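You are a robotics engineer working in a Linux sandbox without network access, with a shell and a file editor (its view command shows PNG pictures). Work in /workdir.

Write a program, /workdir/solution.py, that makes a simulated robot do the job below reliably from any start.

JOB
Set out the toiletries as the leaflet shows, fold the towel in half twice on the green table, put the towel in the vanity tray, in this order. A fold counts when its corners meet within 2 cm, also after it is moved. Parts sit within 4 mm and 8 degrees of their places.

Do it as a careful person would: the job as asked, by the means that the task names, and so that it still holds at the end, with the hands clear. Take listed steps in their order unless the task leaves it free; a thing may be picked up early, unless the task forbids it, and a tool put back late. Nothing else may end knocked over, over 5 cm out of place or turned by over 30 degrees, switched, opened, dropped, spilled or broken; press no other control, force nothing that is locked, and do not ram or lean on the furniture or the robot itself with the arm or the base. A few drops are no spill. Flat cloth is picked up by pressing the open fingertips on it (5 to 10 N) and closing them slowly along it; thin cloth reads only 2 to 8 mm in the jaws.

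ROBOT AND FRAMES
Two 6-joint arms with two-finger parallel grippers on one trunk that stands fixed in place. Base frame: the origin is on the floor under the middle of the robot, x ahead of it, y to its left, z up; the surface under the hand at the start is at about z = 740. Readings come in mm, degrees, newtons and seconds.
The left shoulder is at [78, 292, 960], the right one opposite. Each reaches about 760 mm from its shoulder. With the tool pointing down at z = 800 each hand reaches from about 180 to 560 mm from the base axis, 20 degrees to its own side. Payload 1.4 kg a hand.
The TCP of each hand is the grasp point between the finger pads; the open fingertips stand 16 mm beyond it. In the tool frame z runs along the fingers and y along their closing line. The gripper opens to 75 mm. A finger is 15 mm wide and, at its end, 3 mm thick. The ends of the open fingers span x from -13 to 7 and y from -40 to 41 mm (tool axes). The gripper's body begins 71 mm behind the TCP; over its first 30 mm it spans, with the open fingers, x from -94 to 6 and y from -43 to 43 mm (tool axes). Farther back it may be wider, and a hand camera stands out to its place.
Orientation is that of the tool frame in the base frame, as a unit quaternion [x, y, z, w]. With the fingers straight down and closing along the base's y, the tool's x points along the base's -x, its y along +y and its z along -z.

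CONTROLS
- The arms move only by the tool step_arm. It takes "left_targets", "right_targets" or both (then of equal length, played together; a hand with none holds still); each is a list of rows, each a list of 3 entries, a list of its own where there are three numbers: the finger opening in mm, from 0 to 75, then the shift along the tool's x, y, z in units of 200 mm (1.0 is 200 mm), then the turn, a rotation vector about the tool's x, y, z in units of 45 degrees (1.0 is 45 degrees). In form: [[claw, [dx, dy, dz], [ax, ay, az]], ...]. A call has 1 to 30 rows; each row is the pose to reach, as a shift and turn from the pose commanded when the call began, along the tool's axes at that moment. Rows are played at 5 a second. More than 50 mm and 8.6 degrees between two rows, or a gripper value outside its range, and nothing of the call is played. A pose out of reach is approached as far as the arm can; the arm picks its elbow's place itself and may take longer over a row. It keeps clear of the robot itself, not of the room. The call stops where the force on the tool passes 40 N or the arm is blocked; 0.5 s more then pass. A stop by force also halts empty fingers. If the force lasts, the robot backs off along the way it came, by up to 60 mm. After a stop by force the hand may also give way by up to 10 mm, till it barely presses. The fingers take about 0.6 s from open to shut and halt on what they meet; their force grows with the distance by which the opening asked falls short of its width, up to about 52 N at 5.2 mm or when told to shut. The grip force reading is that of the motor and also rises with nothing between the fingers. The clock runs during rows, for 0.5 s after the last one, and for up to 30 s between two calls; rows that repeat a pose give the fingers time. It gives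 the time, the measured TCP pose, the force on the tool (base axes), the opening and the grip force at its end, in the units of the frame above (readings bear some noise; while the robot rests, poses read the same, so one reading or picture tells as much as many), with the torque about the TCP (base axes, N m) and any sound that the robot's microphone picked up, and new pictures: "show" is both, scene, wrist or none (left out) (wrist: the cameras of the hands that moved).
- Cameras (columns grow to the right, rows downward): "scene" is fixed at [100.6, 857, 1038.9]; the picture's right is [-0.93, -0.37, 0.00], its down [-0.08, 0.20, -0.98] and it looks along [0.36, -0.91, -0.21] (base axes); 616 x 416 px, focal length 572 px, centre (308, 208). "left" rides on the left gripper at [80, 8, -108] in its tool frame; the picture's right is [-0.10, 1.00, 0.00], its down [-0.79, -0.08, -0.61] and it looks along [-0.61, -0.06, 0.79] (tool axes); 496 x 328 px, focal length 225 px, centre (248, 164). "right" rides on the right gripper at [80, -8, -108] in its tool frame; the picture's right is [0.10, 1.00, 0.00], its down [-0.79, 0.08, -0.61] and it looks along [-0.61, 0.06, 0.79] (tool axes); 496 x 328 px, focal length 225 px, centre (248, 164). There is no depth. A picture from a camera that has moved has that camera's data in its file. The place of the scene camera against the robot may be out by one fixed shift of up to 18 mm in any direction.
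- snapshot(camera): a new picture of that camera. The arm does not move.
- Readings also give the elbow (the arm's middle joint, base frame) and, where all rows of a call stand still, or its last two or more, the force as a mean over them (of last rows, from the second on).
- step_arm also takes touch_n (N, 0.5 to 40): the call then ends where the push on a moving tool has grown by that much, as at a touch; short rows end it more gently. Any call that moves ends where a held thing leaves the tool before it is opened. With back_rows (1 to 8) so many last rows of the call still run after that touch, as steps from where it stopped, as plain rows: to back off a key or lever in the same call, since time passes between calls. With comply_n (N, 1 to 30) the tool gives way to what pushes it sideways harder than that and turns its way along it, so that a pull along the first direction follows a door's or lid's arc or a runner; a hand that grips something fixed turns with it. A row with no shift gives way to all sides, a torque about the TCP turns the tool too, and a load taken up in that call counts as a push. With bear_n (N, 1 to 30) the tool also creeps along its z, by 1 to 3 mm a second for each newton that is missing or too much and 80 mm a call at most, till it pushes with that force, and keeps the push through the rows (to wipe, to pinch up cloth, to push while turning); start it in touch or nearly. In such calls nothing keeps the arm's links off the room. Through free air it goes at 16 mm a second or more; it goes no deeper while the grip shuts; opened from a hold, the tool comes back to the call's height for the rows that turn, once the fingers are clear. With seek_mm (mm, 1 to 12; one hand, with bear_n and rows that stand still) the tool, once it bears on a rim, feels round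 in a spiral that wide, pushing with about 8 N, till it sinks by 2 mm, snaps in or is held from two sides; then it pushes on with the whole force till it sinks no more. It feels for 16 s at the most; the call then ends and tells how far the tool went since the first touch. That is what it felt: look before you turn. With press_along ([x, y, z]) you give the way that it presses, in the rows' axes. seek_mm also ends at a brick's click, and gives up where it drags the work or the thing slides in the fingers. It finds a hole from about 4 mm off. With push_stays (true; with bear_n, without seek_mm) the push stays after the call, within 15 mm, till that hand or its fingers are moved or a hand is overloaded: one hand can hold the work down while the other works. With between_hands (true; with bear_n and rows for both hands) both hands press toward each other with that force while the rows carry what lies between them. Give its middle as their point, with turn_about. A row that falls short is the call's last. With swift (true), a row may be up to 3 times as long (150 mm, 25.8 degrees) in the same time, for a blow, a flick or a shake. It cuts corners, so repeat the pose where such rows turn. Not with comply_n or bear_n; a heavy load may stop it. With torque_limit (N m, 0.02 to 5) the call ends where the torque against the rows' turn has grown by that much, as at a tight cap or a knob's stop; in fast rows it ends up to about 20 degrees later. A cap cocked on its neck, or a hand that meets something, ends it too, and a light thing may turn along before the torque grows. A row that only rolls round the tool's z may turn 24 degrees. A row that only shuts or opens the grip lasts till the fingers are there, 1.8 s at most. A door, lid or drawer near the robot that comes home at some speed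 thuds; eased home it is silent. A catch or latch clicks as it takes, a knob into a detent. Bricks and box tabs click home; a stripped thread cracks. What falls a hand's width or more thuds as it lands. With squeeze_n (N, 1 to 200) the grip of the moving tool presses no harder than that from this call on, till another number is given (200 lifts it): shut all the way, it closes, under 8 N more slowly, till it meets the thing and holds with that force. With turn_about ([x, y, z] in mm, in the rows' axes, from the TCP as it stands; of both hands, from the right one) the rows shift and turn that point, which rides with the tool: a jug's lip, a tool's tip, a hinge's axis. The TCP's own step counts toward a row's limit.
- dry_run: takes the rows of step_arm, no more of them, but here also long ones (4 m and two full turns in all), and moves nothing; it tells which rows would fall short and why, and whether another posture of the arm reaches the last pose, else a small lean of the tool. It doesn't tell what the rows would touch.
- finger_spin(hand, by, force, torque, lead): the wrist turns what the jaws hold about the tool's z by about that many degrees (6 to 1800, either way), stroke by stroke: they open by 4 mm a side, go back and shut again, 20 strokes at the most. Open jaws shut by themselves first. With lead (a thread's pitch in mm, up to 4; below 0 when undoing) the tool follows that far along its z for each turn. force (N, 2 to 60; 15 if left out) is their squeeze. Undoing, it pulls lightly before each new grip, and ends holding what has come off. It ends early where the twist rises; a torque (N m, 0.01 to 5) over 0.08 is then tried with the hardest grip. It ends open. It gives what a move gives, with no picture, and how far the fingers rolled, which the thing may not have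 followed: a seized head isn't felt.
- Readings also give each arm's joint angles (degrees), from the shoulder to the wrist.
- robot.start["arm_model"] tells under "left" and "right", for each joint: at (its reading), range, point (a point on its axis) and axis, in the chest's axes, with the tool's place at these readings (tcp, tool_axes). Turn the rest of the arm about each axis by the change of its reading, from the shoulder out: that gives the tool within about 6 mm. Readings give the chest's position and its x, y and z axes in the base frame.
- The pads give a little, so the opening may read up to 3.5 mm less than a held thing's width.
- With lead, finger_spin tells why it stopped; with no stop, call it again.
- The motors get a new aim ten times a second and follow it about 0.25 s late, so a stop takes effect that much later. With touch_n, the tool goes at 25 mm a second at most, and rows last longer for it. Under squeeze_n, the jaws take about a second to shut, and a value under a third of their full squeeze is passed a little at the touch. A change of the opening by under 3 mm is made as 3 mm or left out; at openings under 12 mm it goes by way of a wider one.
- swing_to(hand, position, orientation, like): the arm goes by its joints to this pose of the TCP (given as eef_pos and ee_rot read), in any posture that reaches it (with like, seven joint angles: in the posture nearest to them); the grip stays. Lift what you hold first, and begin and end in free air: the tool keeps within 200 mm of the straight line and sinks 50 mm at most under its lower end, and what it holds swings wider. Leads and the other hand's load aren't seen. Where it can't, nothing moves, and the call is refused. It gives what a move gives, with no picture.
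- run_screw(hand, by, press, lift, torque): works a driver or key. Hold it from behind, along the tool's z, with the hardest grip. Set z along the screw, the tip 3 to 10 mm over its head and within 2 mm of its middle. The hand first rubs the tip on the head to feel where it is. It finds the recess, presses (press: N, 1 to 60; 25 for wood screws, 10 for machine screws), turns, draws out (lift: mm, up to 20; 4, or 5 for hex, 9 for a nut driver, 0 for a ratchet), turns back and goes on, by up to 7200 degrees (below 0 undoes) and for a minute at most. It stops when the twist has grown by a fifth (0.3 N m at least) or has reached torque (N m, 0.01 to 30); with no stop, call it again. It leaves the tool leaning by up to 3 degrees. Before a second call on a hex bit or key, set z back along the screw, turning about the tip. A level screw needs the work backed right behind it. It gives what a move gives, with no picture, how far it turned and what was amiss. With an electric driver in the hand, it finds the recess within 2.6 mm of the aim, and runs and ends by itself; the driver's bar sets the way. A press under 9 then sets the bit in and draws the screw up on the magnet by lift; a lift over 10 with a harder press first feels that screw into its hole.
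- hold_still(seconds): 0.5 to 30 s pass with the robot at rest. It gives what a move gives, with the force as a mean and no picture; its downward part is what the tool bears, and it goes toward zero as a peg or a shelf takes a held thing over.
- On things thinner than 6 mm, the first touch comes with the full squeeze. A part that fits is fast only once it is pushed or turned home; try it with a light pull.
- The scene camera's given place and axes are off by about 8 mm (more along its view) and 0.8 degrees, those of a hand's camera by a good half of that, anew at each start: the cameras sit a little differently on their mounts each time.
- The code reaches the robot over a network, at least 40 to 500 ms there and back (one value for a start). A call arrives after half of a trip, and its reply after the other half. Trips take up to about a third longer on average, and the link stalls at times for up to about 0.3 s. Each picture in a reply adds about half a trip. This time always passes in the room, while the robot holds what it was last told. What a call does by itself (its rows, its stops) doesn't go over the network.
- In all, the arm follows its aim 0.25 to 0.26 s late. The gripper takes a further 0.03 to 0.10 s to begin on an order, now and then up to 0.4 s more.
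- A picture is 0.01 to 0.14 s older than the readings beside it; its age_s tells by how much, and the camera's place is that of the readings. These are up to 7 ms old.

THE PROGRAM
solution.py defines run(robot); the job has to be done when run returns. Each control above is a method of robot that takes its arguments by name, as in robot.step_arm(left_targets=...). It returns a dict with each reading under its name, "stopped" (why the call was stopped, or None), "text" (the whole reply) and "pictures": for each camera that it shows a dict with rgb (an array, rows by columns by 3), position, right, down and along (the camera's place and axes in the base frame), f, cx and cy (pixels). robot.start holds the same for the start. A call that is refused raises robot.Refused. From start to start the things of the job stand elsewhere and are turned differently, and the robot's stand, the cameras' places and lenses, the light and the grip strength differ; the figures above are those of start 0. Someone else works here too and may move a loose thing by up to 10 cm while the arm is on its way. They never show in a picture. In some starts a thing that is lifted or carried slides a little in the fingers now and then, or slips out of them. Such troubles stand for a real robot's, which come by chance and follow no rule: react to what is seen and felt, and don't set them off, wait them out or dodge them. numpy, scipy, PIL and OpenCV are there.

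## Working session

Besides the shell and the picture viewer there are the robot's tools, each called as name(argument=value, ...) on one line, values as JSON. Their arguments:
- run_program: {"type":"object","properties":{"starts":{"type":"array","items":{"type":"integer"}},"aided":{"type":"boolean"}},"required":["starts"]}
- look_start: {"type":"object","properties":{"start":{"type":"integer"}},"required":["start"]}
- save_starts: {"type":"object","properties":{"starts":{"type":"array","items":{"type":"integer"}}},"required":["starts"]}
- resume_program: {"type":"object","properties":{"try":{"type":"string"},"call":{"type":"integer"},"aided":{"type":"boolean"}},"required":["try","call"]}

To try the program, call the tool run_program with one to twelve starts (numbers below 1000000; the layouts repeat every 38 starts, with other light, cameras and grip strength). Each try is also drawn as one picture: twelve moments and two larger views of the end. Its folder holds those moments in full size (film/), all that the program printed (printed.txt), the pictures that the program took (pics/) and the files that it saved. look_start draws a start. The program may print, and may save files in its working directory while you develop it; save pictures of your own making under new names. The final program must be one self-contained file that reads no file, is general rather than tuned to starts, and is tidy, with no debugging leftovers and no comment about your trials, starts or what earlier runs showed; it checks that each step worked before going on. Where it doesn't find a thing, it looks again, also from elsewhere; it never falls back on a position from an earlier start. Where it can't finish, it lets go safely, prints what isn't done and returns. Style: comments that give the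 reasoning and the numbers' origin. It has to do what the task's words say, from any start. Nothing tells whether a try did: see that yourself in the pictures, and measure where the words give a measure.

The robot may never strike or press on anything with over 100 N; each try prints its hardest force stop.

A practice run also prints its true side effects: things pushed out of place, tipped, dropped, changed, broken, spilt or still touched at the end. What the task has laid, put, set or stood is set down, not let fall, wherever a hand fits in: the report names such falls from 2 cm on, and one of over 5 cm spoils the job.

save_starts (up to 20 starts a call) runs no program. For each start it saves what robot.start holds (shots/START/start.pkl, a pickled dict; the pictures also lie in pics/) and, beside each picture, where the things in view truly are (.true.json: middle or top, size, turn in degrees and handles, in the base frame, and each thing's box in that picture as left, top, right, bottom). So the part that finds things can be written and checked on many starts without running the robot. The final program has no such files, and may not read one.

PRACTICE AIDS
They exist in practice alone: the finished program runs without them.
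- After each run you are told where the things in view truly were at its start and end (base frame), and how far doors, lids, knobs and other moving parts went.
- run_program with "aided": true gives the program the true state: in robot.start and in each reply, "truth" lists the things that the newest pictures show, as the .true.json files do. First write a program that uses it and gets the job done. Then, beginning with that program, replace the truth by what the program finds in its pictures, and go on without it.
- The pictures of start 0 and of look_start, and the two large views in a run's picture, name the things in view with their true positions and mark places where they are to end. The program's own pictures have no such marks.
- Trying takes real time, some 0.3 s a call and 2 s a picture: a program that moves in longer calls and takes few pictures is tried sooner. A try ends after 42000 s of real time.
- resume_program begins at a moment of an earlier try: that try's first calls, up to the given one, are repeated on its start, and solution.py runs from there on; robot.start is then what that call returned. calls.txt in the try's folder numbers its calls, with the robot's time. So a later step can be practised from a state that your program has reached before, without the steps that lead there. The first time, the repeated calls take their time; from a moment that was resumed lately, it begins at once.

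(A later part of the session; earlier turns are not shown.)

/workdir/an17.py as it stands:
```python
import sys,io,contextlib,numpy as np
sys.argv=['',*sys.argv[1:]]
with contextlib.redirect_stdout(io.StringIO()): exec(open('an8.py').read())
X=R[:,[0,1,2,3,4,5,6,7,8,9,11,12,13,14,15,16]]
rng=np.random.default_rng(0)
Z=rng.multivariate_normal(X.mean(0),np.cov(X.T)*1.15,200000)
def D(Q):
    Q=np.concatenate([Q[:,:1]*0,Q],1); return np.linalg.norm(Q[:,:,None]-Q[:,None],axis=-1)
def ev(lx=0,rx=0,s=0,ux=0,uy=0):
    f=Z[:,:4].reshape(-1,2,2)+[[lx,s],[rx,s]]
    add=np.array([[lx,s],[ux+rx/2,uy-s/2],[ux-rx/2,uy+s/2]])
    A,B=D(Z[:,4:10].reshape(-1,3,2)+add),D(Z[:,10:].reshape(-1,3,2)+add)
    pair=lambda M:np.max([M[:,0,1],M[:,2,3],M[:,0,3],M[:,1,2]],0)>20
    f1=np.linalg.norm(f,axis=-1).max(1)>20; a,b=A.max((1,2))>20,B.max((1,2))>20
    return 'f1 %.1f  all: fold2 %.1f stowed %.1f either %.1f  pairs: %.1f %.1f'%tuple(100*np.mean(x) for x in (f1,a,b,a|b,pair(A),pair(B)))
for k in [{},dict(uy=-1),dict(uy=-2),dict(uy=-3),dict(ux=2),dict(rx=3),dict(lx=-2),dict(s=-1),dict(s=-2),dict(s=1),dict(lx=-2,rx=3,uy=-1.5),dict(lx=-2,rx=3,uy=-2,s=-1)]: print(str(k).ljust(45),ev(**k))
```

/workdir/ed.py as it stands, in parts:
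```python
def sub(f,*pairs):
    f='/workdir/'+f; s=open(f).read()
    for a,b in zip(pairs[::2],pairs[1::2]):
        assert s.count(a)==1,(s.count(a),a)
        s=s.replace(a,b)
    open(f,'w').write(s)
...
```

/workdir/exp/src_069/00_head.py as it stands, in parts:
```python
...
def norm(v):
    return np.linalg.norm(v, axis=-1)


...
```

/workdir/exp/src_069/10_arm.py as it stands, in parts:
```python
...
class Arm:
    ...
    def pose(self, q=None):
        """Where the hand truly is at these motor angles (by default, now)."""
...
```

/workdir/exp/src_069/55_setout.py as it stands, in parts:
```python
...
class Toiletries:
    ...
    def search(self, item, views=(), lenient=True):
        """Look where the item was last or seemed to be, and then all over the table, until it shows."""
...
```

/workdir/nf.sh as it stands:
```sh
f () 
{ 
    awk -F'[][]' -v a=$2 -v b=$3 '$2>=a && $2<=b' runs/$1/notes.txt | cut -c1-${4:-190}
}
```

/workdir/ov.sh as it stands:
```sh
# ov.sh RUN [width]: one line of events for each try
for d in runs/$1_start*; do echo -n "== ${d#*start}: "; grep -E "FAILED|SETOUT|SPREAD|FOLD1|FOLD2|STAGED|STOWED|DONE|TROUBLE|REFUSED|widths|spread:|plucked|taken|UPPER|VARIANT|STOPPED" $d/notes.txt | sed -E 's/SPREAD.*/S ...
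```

run_program(starts=[1037,1038,1039,1040,1041,1042,1043,1044,1046,1047,1048,1049], aided=true)

```text
start 1037: the program ran to its end; ended at 908 s after 486 calls; force stops 0; side effects: none; picture: runs/071_start1037/film.png
truly, at the start (base frame, mm): lotion bottle middle [330.0, -195.0, 779.0], turned 93.0 degrees; mouthwash bottle middle [295.0, -38.0, 779.0], turned -113.0 degrees; bath gel bottle middle [358.0, -44.0, 779.0], turned -7.0 degrees; dental kit middle [335.0, -323.0, 785.0], turned 57.0 degrees; wrapped soap middle [385.0, -432.0, 750.0], turned 158.0 degrees; towel middle [460.0, 178.0, 761.0], its own corners [[469.0, 211.0, 743.0], [531.0, 104.0, 743.0], [464.0, 73.0, 748.0], [368.0, 282.0, 743.0]], 31% lying open; green table top [630.0, 70.0, 740.0], turned -90.0 degrees; vanity tray top [520.0, -191.0, 746.0], turned -90.0 degrees; vanity tray middle [520.0, -225.0, 752.0], turned -90.0 degrees
truly, at the end (base frame, mm): lotion bottle middle [629.0, -328.0, 787.0], turned 44.0 degrees; mouthwash bottle middle [579.0, -329.0, 787.0], turned -166.0 degrees; bath gel bottle middle [530.0, -328.0, 787.0], turned -49.0 degrees; dental kit middle [480.0, -327.0, 793.0], turned 90.0 degrees; wrapped soap middle [421.0, -328.0, 768.0], turned 174.0 degrees; towel middle [474.0, -197.0, 760.0], its own corners [[402.0, -116.0, 749.0], [395.0, -109.0, 768.0], [402.0, -97.0, 760.0], [405.0, -112.0, 754.0]], 27% lying open; green table top [630.0, 70.0, 740.0], turned -90.0 degrees; vanity tray top [520.0, -191.0, 746.0], turned -90.0 degrees; vanity tray middle [520.0, -225.0, 752.0], turned -90.0 degrees

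start 1038: the program ran to its end; ended at 929 s after 589 calls; force stops 0; side effects: none; picture: runs/071_start1038/film.png
truly, at the start (base frame, mm): lotion bottle middle [290.0, 30.0, 779.0], turned -125.0 degrees; mouthwash bottle middle [487.0, 19.0, 779.0], turned 154.0 degrees; bath gel bottle middle [298.0, -378.0, 779.0], turned -109.0 degrees; dental kit middle [380.0, -458.0, 785.0], turned -127.0 degrees; wrapped soap middle [368.0, -540.0, 750.0], turned -67.0 degrees; towel middle [415.0, 198.0, 761.0], its own corners [[430.0, 236.0, 743.0], [464.0, 119.0, 744.0], [377.0, 79.0, 743.0], [354.0, 315.0, 743.0]], 31% lying open; green table top [580.0, 20.0, 740.0], turned -90.0 degrees; vanity tray top [470.0, -241.0, 746.0], turned -90.0 degrees; vanity tray middle [470.0, -275.0, 752.0], turned -90.0 degrees
truly, at the end (base frame, mm): lotion bottle middle [581.0, -378.0, 787.0], turned 153.0 degrees; mouthwash bottle middle [529.0, -379.0, 787.0], turned 110.0 degrees; bath gel bottle middle [479.0, -378.0, 787.0], turned -92.0 degrees; dental kit middle [431.0, -379.0, 793.0], turned -90.0 degrees; wrapped soap middle [369.0, -378.0, 768.0], turned -47.0 degrees; towel middle [433.0, -250.0, 760.0], its own corners [[365.0, -164.0, 749.0], [364.0, -160.0, 773.0], [371.0, -147.0, 759.0], [367.0, -162.0, 755.0]], 26% lying open; green table top [580.0, 20.0, 740.0], turned -90.0 degrees; vanity tray top [470.0, -241.0, 746.0], turned -90.0 degrees; vanity tray middle [470.0, -275.0, 752.0], turned -90.0 degrees

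start 1039: the program ran to its end; ended at 827 s after 507 calls; force stops 0; side effects: none; picture: runs/071_start1039/film.png
truly, at the start (base frame, mm): lotion bottle middle [270.0, 115.0, 779.0], turned -143.0 degrees; mouthwash bottle middle [284.0, -80.0, 779.0], turned -58.0 degrees; bath gel bottle middle [272.0, -160.0, 779.0], turned 47.0 degrees; dental kit middle [286.0, -343.0, 785.0], turned 84.0 degrees; wrapped soap middle [260.0, -235.0, 750.0], turned -88.0 degrees; towel middle [490.0, 289.0, 761.0], its own corners [[498.0, 322.0, 743.0], [557.0, 204.0, 743.0], [498.0, 183.0, 768.0], [399.0, 400.0, 743.0]], 30% lying open; green table top [580.0, 170.0, 740.0], turned -90.0 degrees; vanity tray top [470.0, -91.0, 746.0], turned -90.0 degrees; vanity tray middle [470.0, -125.0, 752.0], turned -90.0 degrees
truly, at the end (base frame, mm): lotion bottle middle [581.0, -228.0, 787.0], turned 152.0 degrees; mouthwash bottle middle [531.0, -228.0, 787.0], turned -111.0 degrees; bath gel bottle middle [480.0, -229.0, 787.0], turned 16.0 degrees; dental kit middle [431.0, -229.0, 793.0], turned 89.0 degrees; wrapped soap middle [370.0, -229.0, 768.0], turned -151.0 degrees; towel middle [425.0, -97.0, 759.0], its own corners [[366.0, -3.0, 749.0], [357.0, -10.0, 768.0], [356.0, 1.0, 760.0], [368.0, -2.0, 755.0]], 27% lying open; green table top [580.0, 170.0, 740.0], turned -90.0 degrees; vanity tray top [470.0, -91.0, 746.0], turned -90.0 degrees; vanity tray middle [470.0, -125.0, 752.0], turned -90.0 degrees

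start 1040: the program ran to its end; ended at 812 s after 497 calls; force stops 0; side effects: none; picture: runs/071_start1040/film.png
truly, at the start (base frame, mm): lotion bottle middle [405.0, 69.0, 779.0], turned -114.0 degrees; mouthwash bottle middle [339.0, -371.0, 779.0], turned -129.0 degrees; bath gel bottle middle [312.0, -265.0, 779.0], turned 114.0 degrees; dental kit middle [335.0, -155.0, 785.0], turned -96.0 degrees; wrapped soap middle [453.0, -19.0, 750.0], turned 155.0 degrees; towel middle [496.0, 232.0, 763.0], its own corners [[497.0, 270.0, 743.0], [568.0, 167.0, 744.0], [500.0, 126.0, 768.0], [399.0, 317.0, 743.0]], 28% lying open; green table top [630.0, 70.0, 740.0], turned -90.0 degrees; vanity tray top [520.0, -191.0, 746.0], turned -90.0 degrees; vanity tray middle [520.0, -225.0, 752.0], turned -90.0 degrees
truly, at the end (base frame, mm): lotion bottle middle [629.0, -328.0, 787.0], turned -161.0 degrees; mouthwash bottle middle [580.0, -329.0, 787.0], turned -90.0 degrees; bath gel bottle middle [531.0, -329.0, 787.0], turned 90.0 degrees; dental kit middle [479.0, -329.0, 793.0], turned -90.0 degrees; wrapped soap middle [419.0, -329.0, 768.0], turned 114.0 degrees; towel middle [478.0, -194.0, 759.0], its own corners [[408.0, -108.0, 749.0], [409.0, -103.0, 773.0], [412.0, -95.0, 764.0], [409.0, -107.0, 755.0]], 26% lying open; green table top [630.0, 70.0, 740.0], turned -90.0 degrees; vanity tray top [520.0, -191.0, 746.0], turned -90.0 degrees; vanity tray middle [520.0, -225.0, 752.0], turned -90.0 degrees

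start 1041: the program ran to its end; ended at 802 s after 480 calls; force stops 0; side effects: none; picture: runs/071_start1041/film.png
truly, at the start (base frame, mm): lotion bottle middle [565.0, 114.0, 779.0], turned 4.0 degrees; mouthwash bottle middle [372.0, -79.0, 779.0], turned -161.0 degrees; bath gel bottle middle [460.0, -393.0, 779.0], turned -28.0 degrees; dental kit middle [347.0, -332.0, 785.0], turned -27.0 degrees; wrapped soap middle [381.0, -211.0, 750.0], turned -54.0 degrees; towel middle [590.0, 283.0, 762.0], its own corners [[591.0, 318.0, 743.0], [655.0, 212.0, 744.0], [584.0, 178.0, 767.0], [499.0, 371.0, 743.0]], 27% lying open; green table top [680.0, 120.0, 740.0], turned -90.0 degrees; vanity tray top [570.0, -141.0, 746.0], turned -90.0 degrees
truly, at the end (base frame, mm): lotion bottle middle [680.0, -279.0, 787.0], turned -39.0 degrees; mouthwash bottle middle [630.0, -279.0, 787.0], turned 160.0 degrees; bath gel bottle middle [581.0, -278.0, 787.0], turned -17.0 degrees; dental kit middle [531.0, -279.0, 793.0], turned -90.0 degrees; wrapped soap middle [471.0, -279.0, 768.0], turned -71.0 degrees; towel middle [527.0, -144.0, 760.0], its own corners [[461.0, -53.0, 749.0], [454.0, -56.0, 772.0], [460.0, -45.0, 764.0], [465.0, -55.0, 756.0]], 26% lying open; green table top [680.0, 120.0, 740.0], turned -90.0 degrees; vanity tray top [570.0, -141.0, 746.0], turned -90.0 degrees; vanity tray middle [570.0, -175.0, 752.0], turned -90.0 degrees

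start 1042: the program ran to its end; ended at 1033 s after 568 calls; force stops 0; side effects: none; picture: runs/071_start1042/film.png
truly, at the start (base frame, mm): lotion bottle middle [335.0, 105.0, 779.0], turned 105.0 degrees; mouthwash bottle middle [391.0, 128.0, 779.0], turned -112.0 degrees; bath gel bottle middle [267.0, -137.0, 779.0], turned -45.0 degrees; dental kit middle [266.0, -340.0, 785.0], turned 44.0 degrees; wrapped soap middle [391.0, -355.0, 750.0], turned -179.0 degrees; towel middle [445.0, 325.0, 762.0], its own corners [[455.0, 360.0, 743.0], [507.0, 245.0, 744.0], [432.0, 222.0, 775.0], [371.0, 429.0, 743.0]], 28% lying open; green table top [580.0, 120.0, 740.0], turned -90.0 degrees; vanity tray top [470.0, -141.0, 746.0], turned -90.0 degrees; vanity tray middle [470.0, -175.0, 752.0], turned -90.0 degrees
truly, at the end (base frame, mm): lotion bottle middle [581.0, -279.0, 787.0], turned 45.0 degrees; mouthwash bottle middle [529.0, -278.0, 787.0], turned -171.0 degrees; bath gel bottle middle [480.0, -279.0, 787.0], turned -81.0 degrees; dental kit middle [429.0, -277.0, 793.0], turned 90.0 degrees; wrapped soap middle [370.0, -279.0, 768.0], turned -116.0 degrees; towel middle [430.0, -144.0, 759.0], its own corners [[371.0, -50.0, 750.0], [367.0, -52.0, 768.0], [371.0, -41.0, 767.0], [370.0, -47.0, 756.0]], 27% lying open; green table top [580.0, 120.0, 740.0], turned -90.0 degrees; vanity tray top [470.0, -141.0, 746.0], turned -90.0 degrees; vanity tray middle [470.0, -175.0, 752.0], turned -90.0 degrees

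start 1043: the program ran to its end; ended at 825 s after 538 calls; force stops 0; side effects: none; picture: runs/071_start1043/film.png
truly, at the start (base frame, mm): lotion bottle middle [343.0, 144.0, 779.0], turned -38.0 degrees; mouthwash bottle middle [360.0, -269.0, 779.0], turned 141.0 degrees; bath gel bottle middle [286.0, 198.0, 779.0], turned 143.0 degrees; dental kit middle [213.0, -78.0, 785.0], turned -50.0 degrees; wrapped soap middle [214.0, -268.0, 750.0], turned 136.0 degrees; towel middle [309.0, 397.0, 760.0], its own corners [[325.0, 437.0, 743.0], [358.0, 317.0, 744.0], [266.0, 276.0, 743.0], [247.0, 525.0, 743.0]], 32% lying open; green table top [530.0, 220.0, 740.0], turned -90.0 degrees; vanity tray top [420.0, -41.0, 746.0], turned -90.0 degrees; vanity tray middle [420.0, -75.0, 752.0], turned -90.0 degrees
truly, at the end (base frame, mm): lotion bottle middle [531.0, -177.0, 787.0], turned -76.0 degrees; mouthwash bottle middle [480.0, -179.0, 787.0], turned 134.0 degrees; bath gel bottle middle [430.0, -178.0, 787.0], turned 78.0 degrees; dental kit middle [381.0, -179.0, 793.0], turned -90.0 degrees; wrapped soap middle [320.0, -178.0, 768.0], turned -132.0 degrees; towel middle [382.0, -41.0, 759.0], its own corners [[319.0, 54.0, 750.0], [308.0, 46.0, 771.0], [317.0, 57.0, 766.0], [319.0, 53.0, 756.0]], 27% lying open; green table top [530.0, 220.0, 740.0], turned -90.0 degrees; vanity tray top [420.0, -41.0, 746.0], turned -90.0 degrees; vanity tray middle [420.0, -75.0, 752.0], turned -90.0 degrees

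start 1044: the program ran to its end; ended at 761 s after 486 calls; force stops 0; side effects: none; picture: runs/071_start1044/film.png
truly, at the start (base frame, mm): lotion bottle middle [430.0, 13.0, 779.0], turned 128.0 degrees; mouthwash bottle middle [344.0, -117.0, 779.0], turned 152.0 degrees; bath gel bottle middle [405.0, -411.0, 779.0], turned -161.0 degrees; dental kit middle [360.0, -515.0, 785.0], turned 126.0 degrees; wrapped soap middle [334.0, -284.0, 750.0], turned 35.0 degrees; towel middle [524.0, 188.0, 762.0], its own corners [[514.0, 224.0, 743.0], [621.0, 156.0, 743.0], [572.0, 96.0, 769.0], [410.0, 230.0, 743.0]], 28% lying open; green table top [630.0, 70.0, 740.0], turned -90.0 degrees; vanity tray top [520.0, -191.0, 746.0], turned -90.0 degrees; vanity tray middle [520.0, -225.0, 752.0], turned -90.0 degrees
truly, at the end (base frame, mm): lotion bottle middle [629.0, -329.0, 787.0], turned 92.0 degrees; mouthwash bottle middle [579.0, -329.0, 787.0], turned 123.0 degrees; bath gel bottle middle [531.0, -328.0, 787.0], turned -138.0 degrees; dental kit middle [481.0, -328.0, 793.0], turned -90.0 degrees; wrapped soap middle [420.0, -329.0, 768.0], turned 24.0 degrees; towel middle [476.0, -200.0, 760.0], its own corners [[410.0, -112.0, 749.0], [408.0, -111.0, 770.0], [416.0, -96.0, 758.0], [410.0, -113.0, 755.0]], 26% lying open; green table top [630.0, 70.0, 740.0], turned -90.0 degrees; vanity tray top [520.0, -191.0, 746.0], turned -90.0 degrees; vanity tray middle [520.0, -225.0, 752.0], turned -90.0 degrees

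start 1046: the program ran to its end; ended at 722 s after 429 calls; force stops 0; side effects: none; picture: runs/071_start1046/film.png
truly, at the start (base frame, mm): lotion bottle middle [345.0, -52.0, 779.0], turned -56.0 degrees; mouthwash bottle middle [310.0, -337.0, 779.0], turned -49.0 degrees; bath gel bottle middle [333.0, -175.0, 779.0], turned 53.0 degrees; dental kit middle [319.0, -260.0, 785.0], turned 114.0 degrees; wrapped soap middle [366.0, -526.0, 750.0], turned -54.0 degrees; towel middle [447.0, 196.0, 763.0], its own corners [[444.0, 230.0, 743.0], [530.0, 156.0, 743.0], [480.0, 97.0, 760.0], [348.0, 262.0, 743.0]], 28% lying open; green table top [630.0, 20.0, 740.0], turned -90.0 degrees; vanity tray top [520.0, -241.0, 746.0], turned -90.0 degrees; vanity tray middle [520.0, -275.0, 752.0], turned -90.0 degrees
truly, at the end (base frame, mm): lotion bottle middle [630.0, -379.0, 787.0], turned -110.0 degrees; mouthwash bottle middle [581.0, -378.0, 787.0], turned -16.0 degrees; bath gel bottle middle [529.0, -378.0, 787.0], turned 32.0 degrees; dental kit middle [480.0, -379.0, 793.0], turned 90.0 degrees; wrapped soap middle [419.0, -379.0, 768.0], turned -19.0 degrees; towel middle [481.0, -240.0, 759.0], its own corners [[414.0, -150.0, 749.0], [407.0, -153.0, 772.0], [413.0, -144.0, 765.0], [416.0, -147.0, 756.0]], 27% lying open; green table top [630.0, 20.0, 740.0], turned -90.0 degrees; vanity tray top [520.0, -241.0, 746.0], turned -90.0 degrees; vanity tray middle [520.0, -275.0, 752.0], turned -90.0 degrees

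start 1047: the program ran to its end; ended at 928 s after 504 calls; force stops 0; side effects: none; picture: runs/071_start1047/film.png
truly, at the start (base frame, mm): lotion bottle middle [396.0, -180.0, 779.0], turned -53.0 degrees; mouthwash bottle middle [417.0, 122.0, 779.0], turned -24.0 degrees; bath gel bottle middle [454.0, 18.0, 779.0], turned 48.0 degrees; dental kit middle [509.0, -386.0, 785.0], turned -48.0 degrees; wrapped soap middle [368.0, -276.0, 750.0], turned -147.0 degrees; towel middle [524.0, 220.0, 762.0], its own corners [[530.0, 251.0, 743.0], [578.0, 137.0, 744.0], [502.0, 116.0, 774.0], [445.0, 323.0, 743.0]], 28% lying open; green table top [680.0, 120.0, 740.0], turned -90.0 degrees; vanity tray top [570.0, -141.0, 746.0], turned -90.0 degrees; vanity tray middle [570.0, -175.0, 752.0], turned -90.0 degrees
truly, at the end (base frame, mm): lotion bottle middle [679.0, -279.0, 787.0], turned -73.0 degrees; mouthwash bottle middle [630.0, -278.0, 787.0], turned -71.0 degrees; bath gel bottle middle [580.0, -279.0, 787.0], turned 17.0 degrees; dental kit middle [531.0, -279.0, 793.0], turned -89.0 degrees; wrapped soap middle [470.0, -280.0, 768.0], turned -149.0 degrees; towel middle [527.0, -144.0, 760.0], its own corners [[460.0, -58.0, 749.0], [448.0, -57.0, 766.0], [456.0, -45.0, 765.0], [461.0, -56.0, 756.0]], 26% lying open; green table top [680.0, 120.0, 740.0], turned -90.0 degrees; vanity tray top [570.0, -141.0, 746.0], turned -90.0 degrees; vanity tray middle [570.0, -175.0, 752.0], turned -90.0 degrees

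start 1048: the program ran to its end; ended at 918 s after 565 calls; force stops 0; side effects: none; picture: runs/071_start1048/film.png
truly, at the start (base frame, mm): lotion bottle middle [378.0, -177.0, 779.0], turned 95.0 degrees; mouthwash bottle middle [452.0, 44.0, 779.0], turned 46.0 degrees; bath gel bottle middle [420.0, -435.0, 779.0], turned -170.0 degrees; dental kit middle [345.0, 7.0, 785.0], turned 165.0 degrees; wrapped soap middle [372.0, -329.0, 750.0], turned -96.0 degrees; towel middle [472.0, 293.0, 761.0], its own corners [[464.0, 331.0, 743.0], [558.0, 251.0, 744.0], [507.0, 189.0, 768.0], [365.0, 355.0, 743.0]], 29% lying open; green table top [680.0, 120.0, 740.0], turned -90.0 degrees; vanity tray top [570.0, -141.0, 746.0], turned -90.0 degrees; vanity tray middle [570.0, -175.0, 752.0], turned -90.0 degrees
truly, at the end (base frame, mm): lotion bottle middle [680.0, -279.0, 787.0], turned 67.0 degrees; mouthwash bottle middle [629.0, -279.0, 787.0], turned -3.0 degrees; bath gel bottle middle [581.0, -278.0, 787.0], turned -154.0 degrees; dental kit middle [530.0, -279.0, 793.0], turned 90.0 degrees; wrapped soap middle [469.0, -279.0, 768.0], turned -83.0 degrees; towel middle [521.0, -147.0, 759.0], its own corners [[449.0, -66.0, 749.0], [444.0, -61.0, 767.0], [443.0, -54.0, 761.0], [452.0, -60.0, 755.0]], 26% lying open; green table top [680.0, 120.0, 740.0], turned -90.0 degrees; vanity tray top [570.0, -141.0, 746.0], turned -90.0 degrees; vanity tray middle [570.0, -175.0, 752.0], turned -90.0 degrees

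start 1049: the program ran to its end; ended at 424 s after 287 calls; force stops 0; side effects: van towel is still touched; picture: runs/071_start1049/film.png
truly, at the start (base frame, mm): lotion bottle middle [308.0, 37.0, 779.0], turned 128.0 degrees; mouthwash bottle middle [266.0, -391.0, 779.0], turned 173.0 degrees; bath gel bottle middle [288.0, -279.0, 779.0], turned 34.0 degrees; dental kit middle [292.0, -184.0, 785.0], turned 89.0 degrees; wrapped soap middle [342.0, -373.0, 750.0], turned -21.0 degrees; towel middle [373.0, 190.0, 763.0], its own corners [[360.0, 222.0, 743.0], [464.0, 166.0, 744.0], [421.0, 100.0, 769.0], [254.0, 226.0, 743.0]], 28% lying open; green table top [580.0, 120.0, 740.0], turned -90.0 degrees; vanity tray top [470.0, -141.0, 746.0], turned -90.0 degrees; vanity tray middle [470.0, -175.0, 752.0], turned -90.0 degrees
truly, at the end (base frame, mm): lotion bottle middle [581.0, -279.0, 787.0], turned 73.0 degrees; mouthwash bottle middle [531.0, -278.0, 787.0], turned -120.0 degrees; bath gel bottle middle [481.0, -279.0, 787.0], turned 25.0 degrees; dental kit middle [430.0, -278.0, 793.0], turned 90.0 degrees; wrapped soap middle [369.0, -279.0, 768.0], turned 45.0 degrees; towel middle [442.0, 428.0, 752.0], its own corners [[454.0, 515.0, 742.0], [526.0, 381.0, 743.0], [477.0, 274.0, 743.0], [313.0, 468.0, 743.0]], 49% lying open; green table top [580.0, 120.0, 740.0], turned -90.0 degrees; vanity tray top [470.0, -141.0, 746.0], turned -90.0 degrees; vanity tray middle [470.0, -175.0, 752.0], turned -90.0 degrees
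] - part * (p[leg + 1] - p[leg])).max() > 2: note("unreached rows", arm.name, int((~reached).sum()), len(reached), p[-1])  #dbg
                                                                                                                           ^^^^^^^
NameError: name 'reached' is not defined
```

```bash
cd /workdir; python3 - <<'EOF'
from ed import *
sub('src/10_arm.py','int((~reached).sum()), len(reached), p[-1])','norm(arm.pose(angles)[0] - p[leg] - part * (p[leg + 1] - p[leg])).max(), p[-1])')
EOF
bash ov.sh 071; python3 an8.py 071; sed -i 's/^for k in \[.*\]: print/for k in [{},dict(uy=-2),dict(uy=-4),dict(uy=-5),dict(uy=-6),dict(uy=-8),dict(uy=-5,ux=3),dict(uy=-5,ux=3,s=2),dict(uy=-4,ux=3,s=4)]: print/' an17.py; python3 an17.py 071; tail -25 runs/071_start1049/notes.txt | cut -c1-150
```

```text
== 1037: [222] SETOUT [340] SPREAD [369] FOLD1 [6, 15] [382] widths [142.2 144.3] [406] FOLD2 [21] [453] STAGED 21 [479] STOWED 19 [486] DONE 
== 1038: [199] TROUBLE the soap is no longer where it was [258] SETOUT [418] taken [440] SPREAD [469] FOLD1 [2, 16] [482] widths [139.6 142.6] [506] FOLD2 [19] [555] STAGED 19 [582] STOWED 18 [589] DONE 
== 1039: [222] SETOUT [363] SPREAD [392] FOLD1 [4, 19] [405] widths [142.9 143.7] [429] FOLD2 [15] [474] STAGED 14 [500] STOWED 13 [507] DONE 
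== 1040: [219] SETOUT [350] SPREAD [378] FOLD1 [3, 20] [391] widths [141.6 143. ] [415] FOLD2 [17] [464] STAGED 17 [490] STOWED 13 [497] DONE 
== 1041: [196] TROUBLE the soap is not between the fingers [250] SETOUT [329] SPREAD [340] STOPPED (left hand): the held thing left the tool [360] FOLD1 [3, 18] [374] widths [144.3 143.9] [398] FOLD2 [13] [447] STAGED 13 [473] STOWED 12 [480] DONE 
== 1042: [220] SETOUT [386] taken [423] SPREAD [451] FOLD1 [5, 12] [464] widths [140.4 145.3] [488] FOLD2 [15] [534] STAGED 14 [561] STOWED 11 [568] DONE 
== 1043: [191] TROUBLE the soap is not between the fingers [242] SETOUT [383] SPREAD [411] FOLD1 [1, 21] [434] widths [140.5 140.5] [458] FOLD2 [13] [505] STAGED 13 [531] STOWED 14 [538] DONE 
== 1044: [263] SETOUT [340] SPREAD [369] FOLD1 [2, 11] [382] widths [140.6 140.6] [406] FOLD2 [19] [453] STAGED 19 [479] STOWED 18 [486] DONE 
== 1046: [220] SETOUT [280] SPREAD [309] FOLD1 [3, 17] [322] widths [142.5 142.9] [346] FOLD2 [13] [396] STAGED 13 [422] STOWED 10 [429] DONE 
== 1047: [238] SETOUT [352] SPREAD [380] FOLD1 [5, 13] [404] widths [137. 142.5] [428] FOLD2 [18] [470] STAGED 17 [497] STOWED 14 [504] DONE 
== 1048: [232] SETOUT [384] taken [420] SPREAD [448] FOLD1 [6, 12] [461] widths [143.3 144.6] [485] FOLD2 [16] [531] STAGED 16 [558] STOWED 13 [565] DONE 
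== 1049: [205] TROUBLE the soap is not between the fingers [255] SETOUT  taken 
071_start1037 [ 4  4  1 15] [ 4  4  3 20 -5 10] 20 [ 3  4  2 19 -6  8] 19
071_start1038 [ 1  2  1 17] [ 1  2  4 19 -1  6] 19 [ 2  2  6 17 -1  4] 18
071_start1039 [  2   4 -12  15] [  1   3 -14   6  -7  -5] 15 [  2   1 -10   4  -9  -7] 13
071_start1040 [ 1  3 -1 20] [ 0  4  1 17  0 10] 17 [ 1  1  4 13  1  5] 13
071_start1041 [ 3  0 -4 18] [ 3  1 -3 13 -8  3] 13 [ 4 -2 -1  8 -7 -3] 12
071_start1042 [-2  4 -4 11] [-3  5 -4 15 -6  1] 15 [-1  3  0  9 -4 -2] 11
071_start1043 [ 1  1 -1 21] [  0   2  -5   9 -11  -3] 13 [  0  -1  -2   3 -11  -8] 14
071_start1044 [ 0  2  0 11] [-1  3  3 19 -2  4] 19 [ 0 -1  6 16 -2  1] 18
071_start1046 [ 1  3  2 17] [ 0  2 -4  8 -6 -5] 13 [ 2  3 -1  6 -7 -3] 10
071_start1047 [ 1  5  1 13] [  0   6  -3  18 -12   7] 18 [  1   2  -3  13 -12   2] 14
071_start1048 [ 3  5 -3 12] [ 3  5 -6 15 -3  9] 16 [ 4  6 -5 13 -4  5] 13
[ 1.4  3.  -1.8 15.5  0.7  3.4 -2.5 14.5 -5.5  3.4 16.5  1.6  1.6 -0.4 11.  -5.6  0.2 14.5]
[1.6 1.5 3.8 3.3 1.9 1.5 5.  4.6 3.7 5.4 2.4 1.6 2.3 4.6 5.1 3.9 5.  2.6]
{}                                            f1 14.5  all: fold2 17.6 stowed 10.6 either 18.8  pairs: 6.6 5.6
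{'uy': -2}                                    f1 14.5  all: fold2 11.4 stowed 7.9 either 13.0  pairs: 4.6 4.2
{'uy': -4}                                    f1 14.5  all: fold2 8.2 stowed 7.2 either 10.4  pairs: 3.8 4.0
{'uy': -5}                                    f1 14.5  all: fold2 7.5 stowed 7.6 either 10.2  pairs: 3.8 4.4
{'uy': -6}                                    f1 14.5  all: fold2 7.3 stowed 8.4 either 10.6  pairs: 4.0 5.0
{'uy': -8}                                    f1 14.5  all: fold2 8.4 stowed 11.5 either 13.2  pairs: 4.9 7.1
{'uy': -5, 'ux': 3}                           f1 14.5  all: fold2 7.6 stowed 6.2 either 9.1  pairs: 3.7 3.7
{'uy': -5, 'ux': 3, 's': 2}                   f1 29.8  all: fold2 6.1 stowed 5.3 either 7.5  pairs: 1.9 2.0
{'uy': -4, 'ux': 3, 's': 4}                   f1 50.1  all: fold2 5.8 stowed 4.9 either 7.1  pairs: 1.2 1.2
         ~~~~^^^^^^^^^^^^^^^^
  File "solution.py", line 2287, in run
    towel.put_away()
    ~~~~~~~~~~~~~~^^
  File "solution.py", line 1805, in put_away
    steps[done]()
    ~~~~~~~~~~~^^
  File "solution.py", line 2134, in first_fold
    taken = (self.creased and self.take_upper_edge()) or self.take_side(SHEET, self.spread())
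                                                                               ~~~~~~~~~~~^^
  File "solution.py", line 1968, in spread
    self.slide(at(np.linspace(start, end, 3), TABLE_Z + 3))
    ~~~~~~~~~~^^^^^^^^^^^^^^^^^^^^^^^^^^^^^^^^^^^^^^^^^^^^^
  File "solution.py", line 1994, in slide
    self.body.move(arm, (at(p, TABLE_Z + 120), R))
    ~~~~~~~~~~~~~~^^^^^^^^^^^^^^^^^^^^^^^^^^^^^^^^
  File "solution.py", line 351, in move
    self.move_all({arm: path}, **options)
    ~~~~~~~~~~~~~^^^^^^^^^^^^^^^^^^^^^^^^
  File "solution.py", line 346, in move_all
    if norm(arm.pose(angles)[0] - p[leg] - part * (p[leg + 1] - p[leg])).max() > 2: note("unreached rows", arm.name, int((~reached).sum()), len(reache
                                                                                                                           ^^^^^^^
NameError: name 'reached' is not defined

[287] real 371.09 cpu 19.94
```

```bash
cd /workdir && cat > an18.py <<'EOF'
import sys,re,glob,numpy as np
np.set_printoptions(linewidth=200,suppress=True,precision=1)
rows=[];names=[]
def P(l):
    a=re.findall(r'\[\[.*?\]\]',l); return [np.array(eval(x),float) for x in a]
for run in sys.argv[1:]:
  for d in sorted(glob.glob(f'runs/{run}_start*')):
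    S={}
    for l in open(d+'/notes.txt'):
        m=re.match(r'\[(\d+)\] (strip|pinched|over|down|FOLD2) \[\[',l)
        g=re.search(r'pinch left .* gap ([\d.]+) .* pitch (\S+) felt (\S+)',l)
        if g: gap=[float(x) for x in g.groups()]
        g=re.search(r'led left \[(.*?)\] \[(.*?)\] gap ([\d.]+)',l)
        if g: led=np.array(g[1].split(),float); gap2=float(g[3])
        if not m: continue
        if m[2]=='strip': S={}
        X=P(l); C=X[0]
        if np.abs(C[1:,:2]).max()<85: C[1:]+=C[0]
        S[m[2]]=X; S['n'+m[2]]=int(m[1])
        if m[2]=='FOLD2':
            C=S['strip'][0]; L=sorted(np.flatnonzero(C[:,1]>0),key=lambda i:C[i,2]); mate={0:1,1:0,2:3,3:2}; o=[L[0],L[1],mate[L[1]],mate[L[0]]]
            u=(C[o[0]]-C[o[3]])[:2]; u/=np.linalg.norm(u); M=np.array([[u[1],-u[0]],u]).T
            f=lambda v:v[:2]@M
            short={'070':4.5,'071':-1.5}.get(run,4.5)
            a=f(S['pinched'][1][0]-C[o[3]]); t=S['down'][1][0]; F=S['FOLD2'][0]
            b=f(t-F[o[0]])+[0,short]
            rows.append(np.r_[a,b,f(F[o[3]]-t),f(F[o[2]]-t),f(C[o[2]]-C[o[3]]),gap[0],gap2,t[2],f(S['down'][0][o[3]]-t),f(F[o[3]]-F[o[0]])+[0,short]]); names.append((d[5:],S['ndown']))
R=np.array(rows)
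if __name__=='__main__':
    print('                     grip-L4   tips-L1  L4-tips  L3-tips  b   gap gap2 z  downL4-tips  L4-L1')
    for i in np.argsort(R[:,-1]): print(str(names[i]).ljust(24),*['%5.1f'%x if j in(10,11) else '%4.0f'%x for j,x in enumerate(R[i])])
    print(R.mean(0));print(R.std(0)); np.set_printoptions(precision=2); print(np.corrcoef(R.T)[-1]);print(np.corrcoef(R.T)[-2])
EOF
python3 an18.py 064 069 070 071
```

```text
                     grip-L4   tips-L1  L4-tips  L3-tips  b   gap gap2 z  downL4-tips  L4-L1
('070_start1029', 402)     48   29   45  -28  -41   12  -38   37   -0    3   8.8   4.2   27  -24  -10    4  -16
('070_start1035', 1315)    44   31   38  -24  -41   10  -36   30    1   12   3.0   3.0   26  -34   -4   -3  -14
('070_start1029', 1074)    46   32   42  -24  -47   17  -44   33   -2   12   4.8   4.4   26  -40    9   -4   -7
('070_start1034', 413)     45   32   43  -23  -47   17  -46   32   -1   10   5.0   4.6   26  -41   -6   -5   -7
('071_start1046', 343)     45   30   42  -21  -48   15  -46   28    2   17   4.8   4.8   27  -45    5   -6   -7
('070_start1035', 2366)    41   31   42  -21  -47   14  -40   30   -2    8   4.6   4.6   25  -36   -7   -5   -6
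('071_start1039', 426)     44   32   44  -17  -51   11  -57   23  -10   16   7.5   5.1   24  -41    7   -7   -6
('070_start1032', 364)     46   29   42  -21  -46   15  -42   35   -2    6   6.8   5.2   26  -44    9   -4   -6
('071_start1043', 455)     46   30   38  -18  -48   14  -43   26   -2   21   4.2   4.2   25  -17  -24  -11   -5
('070_start1036', 416)     45   34   45  -23  -46   19  -42   37   -1    9   4.0   4.0   27  -39   -0   -1   -5
('070_start1030', 332)     45   31   45  -21  -49   17  -45   34    0    9   5.5   4.3   26  -45    2   -4   -4
('070_start1033', 476)     45   29   46  -20  -50   16  -42   38    2    4   4.6   4.5   26  -45   10   -4   -3
('070_start1033', 862)     50   33   47  -22  -55   19  -54   35   -5   10   4.2   4.2   29  -33   -7   -8   -3
('069_start1027', 398)     39   30   45  -18  -39   17  -52   30  -12   14   4.4   4.4   25  -18  -19    6   -1
('070_start1031', 357)     44   30   42  -21  -48   20  -42   36   -0    8   4.6   4.3   28  -44   11   -6   -1
('071_start1042', 485)     44   34   45  -20  -51   19  -49   34   -4   11   4.3   4.3   27  -19  -15   -6   -1
('069_start1026', 529)     38   30   40  -15  -40   14  -37   28    0    9   3.6   3.6   31  -37   -3   -0   -0
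('064_start231', 376)      43   31   45  -17  -50   17  -45   32   -5   13   4.2   4.2   27  -22  -24   -5   -0
('064_start237', 394)      44   32   43  -14  -44   15  -40   28   -1   15   4.2   4.2   28  -34  -14   -1    1
('071_start1041', 395)     43   31   45  -15  -53   18  -47   27   -3   18   4.4   4.4   26  -24  -28   -8    2
('069_start1015', 429)     44   33   45  -14  -49   16  -41   19   -1   21   4.1   4.1   31  -30  -28   -4    2
('071_start1044', 403)     45   32   46  -16  -48   19  -43   34   -0   11   4.8   4.2   28  -45    9   -2    2
('064_start259', 384)      44   31   45  -18  -47   20  -43   34   -3    8   5.0   4.5   25  -30  -13   -2    3
('069_start1022', 841)     45   31   48  -10  -45   12  -49   15   -3   20   4.0   3.8   29  -41    4    3    3
('064_start256', 432)      47   33   47  -16  -56   19  -49   35   -4   12   4.4   4.0   25  -22  -20   -9    3
('064_start235', 520)      43   31   48  -15  -44   18  -54   30  -10   12   4.6   4.6   26  -37   -3    4    3
('064_start257', 413)      45   31   44  -14  -46   18  -41   33   -1   11   4.6   4.3   27  -34  -10   -2    3
('069_start1045', 1291)    42   28   46   -9  -43   13  -54   27  -15   19   3.8   3.8   30  -36    1    3    4
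('069_start1026', 2391)    43   33   41  -13  -44   18  -44   30    2   14   4.4   4.0   28  -13  -27   -3    4
('071_start1038', 503)     42   31   46  -14  -47   19  -43   32    1   17   4.2   4.2   26  -41    4   -1    4
('069_start1025', 595)     45   33   46  -15  -49   19  -46   33   -3   11   5.5   4.8   25  -35  -15   -3    5
('064_start261', 374)      46   29   48  -17  -52   22  -53   31   -5   19   4.1   4.1   29  -42   -4   -4    5
('064_start260', 371)      42   33   44  -14  -46   19  -43   34   -1   12   4.8   4.2   25  -43   -2   -2    6
('071_start1047', 425)     48   30   45  -19  -57   24  -48   35    1   13   4.8   4.5   24  -51   14  -12    6
('069_start1028', 518)     47   30   47  -10  -51   16  -47   28   -3   14   4.2   4.2   27  -21  -27   -4    7
('071_start1048', 482)     42   34   42  -17  -45   24  -48   30   -3   12   4.4   4.4   27  -26  -29   -3    8
('069_start1024', 399)     42   28   45  -11  -48   20  -44   34   -1   10   6.5   4.3   26  -41   -8   -3    8
('071_start1037', 403)     43   33   45  -15  -50   24  -42   34    1   15   5.0   4.6   27  -45   13   -5    8
('071_start1040', 412)     40   34   43  -13  -43   22  -42   29   -1   20   4.5   4.2   27  -31  -10   -0    8
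('064_start242', 434)      43   32   43  -14  -45   22  -46   36   -5   11   4.2   4.0   29  -20  -30   -2    9
('064_start263', 399)      45   32   46  -12  -52   21  -48   35   -3   10   4.2   4.2   28  -20  -22   -6    9
('064_start258', 367)      46   31   49  -10  -48   19  -53   27   -5   13   4.9   4.1   26  -40  -13    1    9
('064_start238', 348)      42   35   43  -13  -45   22  -44   34    0   15   4.2   4.2   30  -31  -17   -2   10
('069_start1060', 426)     43   31   47  -11  -36   21  -46   29   -2   20   4.4   4.1   27   -8  -29   11   10
('069_start1014', 538)     43   32   46  -11  -46   23  -43   36   -2   12   4.4   4.2   29  -19  -20   -0   11
('069_start1013', 455)     44   31   44  -12  -44   24  -50   32   -6   11   4.3   4.3   25  -35   -5   -0   11
('069_start1012', 477)     43   31   44  -11  -46   23  -46   31   -1   15   4.2   4.2   27  -30  -23   -2   12
[ 44.   31.4  44.5 -16.3 -47.2  18.2 -45.4  31.3  -2.5  12.8   4.7   4.3  26.9 -33.   -8.9  -2.7   1.8]
[ 2.2  1.7  2.4  4.5  4.1  3.6  4.6  4.5  3.5  4.3  1.   0.4  1.7 10.1 13.1  4.2  6.5]
[-0.24  0.2   0.41  0.86 -0.04  0.77 -0.28 -0.01 -0.11  0.34 -0.32 -0.05  0.2   0.2  -0.35  0.19  1.  ]
[-0.44 -0.16  0.31  0.31  0.84 -0.04  0.02 -0.15 -0.27  0.07  0.   -0.25  0.23  0.22 -0.13  1.    0.19]
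```

```bash
cd /workdir && cat > an19.py <<'EOF'
import sys,re,glob,numpy as np
np.set_printoptions(linewidth=200,suppress=True,precision=1)
rows=[]
for run in sys.argv[1:]:
  for d in sorted(glob.glob(f'runs/{run}_start*')):
    I=None
    for l in open(d+'/notes.txt'):
        m=re.match(r'\[\d+\] site \[.*?\] (\S+)',l)
        if m: y=np.radians(float(m[1])); M=np.array([[np.cos(y),-np.sin(y)],[np.sin(y),np.cos(y)]])
        m=re.match(r'\[(\d+)\] strip (\[\[.*?\]\])',l)
        if m: C=np.array(eval(m[2]),float); I=[]
        m=re.search(r'inset 2 \[(.*)\]',l)
        if m and I is not None:
            I.append(np.array(m[1].split(),float)[:2]@M)
            if len(I)==2:
                L=sorted(np.flatnonzero(C[:,1]>0),key=lambda i:C[i,2]); mate={0:1,1:0,2:3,3:2}; o=[L[0],L[1],mate[L[1]],mate[L[0]]]
                rows.append(np.r_[(C[o[1]]-C[o[0]])[:2],I[0],(C[o[2]]-C[o[3]])[:2],I[1]]); I=None
R=np.array(rows)
print('a true:read',' '.join('%d:%d'%(r[1],r[3]) for r in R[np.argsort(R[:,1])]))
print('b true:read',' '.join('%d:%d'%(r[5],r[7]) for r in R[np.argsort(R[:,5])]))
print('ax',' '.join('%d:%d'%(r[0],r[2]) for r in R[np.argsort(R[:,0])]))
print('bx',' '.join('%d:%d'%(r[4],r[6]) for r in R[np.argsort(R[:,4])]))
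EOF
python3 an19.py 064 069 070 071; source nf.sh; f 071_start1041 170 230 160 | grep -v "lower"; f 071_start1041 329 345 160
```

```text
a true:read -19:-11 -5:-2 -5:-5 -5:0 -4:0 -4:0 -3:0 -3:-2 -3:-3 -2:0 -2:-1 0:0 1:0 1:-2 2:0 2:0 3:0 3:0 4:0 4:0 4:0 5:0 5:0 5:0 5:0 5:0 6:0 6:0 6:0 7:0 7:0 7:0 7:0 8:0 8:0 8:0 8:0 8:0 8:0 8:0 9:0 10:0 10:0 10:0 11:0 11:0 14:0
b true:read 3:0 4:1 6:0 8:6 8:7 8:5 9:6 9:11 9:3 10:7 10:6 10:11 10:9 11:11 11:6 11:11 11:11 11:9 11:3 12:8 12:9 12:9 12:15 12:7 12:12 12:6 13:7 13:14 13:13 13:8 14:10 14:13 15:6 15:10 15:16 15:14 15:11 17:16 17:9 18:18 18:13 19:17 20:16 20:15 20:13 21:17 21:13
ax -4:3 -4:1 -4:3 -2:4 -2:2 -2:0 0:6 0:3 0:3 0:6 0:6 0:6 0:7 0:3 0:4 1:8 1:4 1:5 1:6 1:5 1:6 1:3 1:8 1:10 1:7 2:7 2:7 2:5 2:6 2:4 2:6 3:8 3:9 3:6 3:6 3:8 3:10 4:7 4:7 4:8 4:9 4:8 4:10 4:7 5:8 8:9 10:9
bx -16:0 -13:0 -12:0 -10:0 -6:0 -6:0 -5:0 -5:0 -5:2 -5:0 -4:3 -4:0 -4:0 -3:0 -3:2 -3:2 -3:0 -3:0 -3:3 -3:0 -2:4 -2:5 -2:1 -2:3 -1:2 -1:4 -1:6 -1:2 -1:3 -1:1 -1:3 -1:2 -1:6 -1:4 0:3 0:0 0:4 0:2 0:0 0:0 1:1 1:2 1:6 1:4 2:6 2:6 2:5
[170]   mouth 70 4 True [-1.31  0.66 -0.6 ]
[170]   mouth 67 6 True [-0.8   0.41  0.92]
[170] in hand [0.6  0.6  0.6  0.48 0.47 0.39 0.55] [-0.16  0.21 -0.26] [ 0.37 -0.23] 
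[170]   off truth [1.2 0.4 0.  0.6 1. ]
[172]     nudge [-1.17 -0.56  4.12]
[173]     nudge [-0.47 -0.53  3.97]
[174]     nudge [ 1.85 -0.4   3.48]
[175]     nudge [0.97 0.68 3.3 ]
[176]     nudge [0.83 0.14 3.03]
[176]   try [1. 0.] J3 69
[184] at well dental kit 0.46 [0.5  0.89] [1.84 0.3  0.04] truth [ 1.   0.  -0.  -0.2 -0. ]
[184] plan soap right pitch 15.00 yaws 13.44 0.00 cost 9.03 direct 
[189] rest soap 0.63 [0.65 0.91] [ 384.6 -209.1  740. ] off truth [-1.   1.1  0.   0.   0. ]
[193]   near score 0.20
[196] TROUBLE the soap is not between the fingers
[204] tray [np.int64(61), np.int64(61), np.int64(143), np.int64(117)] [1.07 2.19 3.   3.35]
[204] at well lotion 0.46 [0.48 0.94] [ 1.35  1.92 -0.12] truth [-0. -0. -0. -0. -0.]
[204] at well mouthwash 0.48 [0.51 0.94] [ 0.9   0.67 -0.24] truth [-0. -0. -0. -0. -0.]
[204] at well bath gel 0.47 [0.49 0.94] [ 2.03  1.83 -0.25] truth [ 1.  1. -0. -0. -0.]
[204] at well dental kit 0.47 [0.51 0.88] [ 1.46  0.29 -0.45] truth [ 1.   0.  -0.  -0.2 -0. ]
[204] at well soap 0.08 [0.25 0.  ] [-4.5  -0.54 -0.17] truth [-88.5 132.7 -18.   -0.   -0. ]
[204]    leaning 0.09 [-4.36  1.09  0.09] [0.57 0.23 0.79]
[210] find soap 0.67 [0.69 0.95] [ 381.9 -145.9  744.7] [0. 0. 1.] [0.66 0.52 0.51 0.45 0.26]
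[210] rest soap 0.63 [0.66 0.91] [ 382.6 -145.1  740.5] off truth [-3.7  0.1  0.5  0.   0. ]
[210] plan soap right pitch 15.00 yaws 24.84 0.00 cost 9.02 direct 
[214] rest soap 0.63 [0.66 0.91] [ 386.  -143.2  740.1] off truth [-0.3  2.   0.1  0.   0. ]
[218]   near score 0.60
[220] gripped soap 0.64 43.60 46.00 hand off [ 2.5  -0.24  1.55] item [-0.66  0.5   0.32]
[224] in hand [0.53 0.53 0.53 0.3  0.31 0.5  0.46] [-0.06 -0.03  0.37] [-0.97 -0.05] 
[224]   mouth 74 0 True [ 0.34 -0.75 -0.62]
[227]   mouth 74 0 True [ 0.34 -0.75 -0.62]
[227]   mouth 65 0 True [ 0.2  -0.81 -0.41]
[227] in hand [0.57 0.57 0.57 0.38 0.39 0.49 0.51] [-0.1   0.24  0.1 ] [-0.07 -0.15] 
[227]   off truth [-0.8  0.8  0.4  0.   1. ]
[229]     nudge [-2.72 -1.05  4.59]
[230]     nudge [ 1.77 -0.57  4.43]
[329] shot 3 cover 1.02 [[608. 436. 748.] [688.  53. 743.] [421. -11. 743.] [344. 373. 743.]] 1.00
[329] misses [[8.33 0.96] [7.5  1.95]] plain [392.3 392.5] 1 tired 0
[329] stroke [ 1.38  1.13  1.52  0.    0.    1.74 20.  ] lack 2.13
[329] SPREAD [[339.9 382.6 745.5] [422.   -3.8 745.5]]
[337]   corner left [339.3 381.3 742.8] -29.20 [0.88 1.  ]
[337]   corner right [415.8  -9.4 742.8] 55.80 [0.89 1.  ]
[337] hover [[230,210,8],[311,-173,3],[43,-237,3],[-34,147,3]]   D []
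[340]    >> step_arm stopped in row 17 (left hand): the held thing left the tool; the commanded pose is now the measured one
[340] STOPPED stopped in row 17 (left hand): the held thing left the tool; the commanded pose is now the measured one
[343]   pinch left [ 3.09 -2.29  0.41] gap 2.40 [-3.2 -1.4  5.4] pitch 0 felt 0.50
[343]   pinch right [2.75 4.19 3.1 ] gap 2.40 [-4.6 -2.1  4.9] pitch 0 felt 3.46
[345] pinched [[230,210,8],[311,-173,3],[59,-216,17],[-10,143,10]] tips [[-10,136,4],[56,-205,7]] D []
[345]   run-up 90
```

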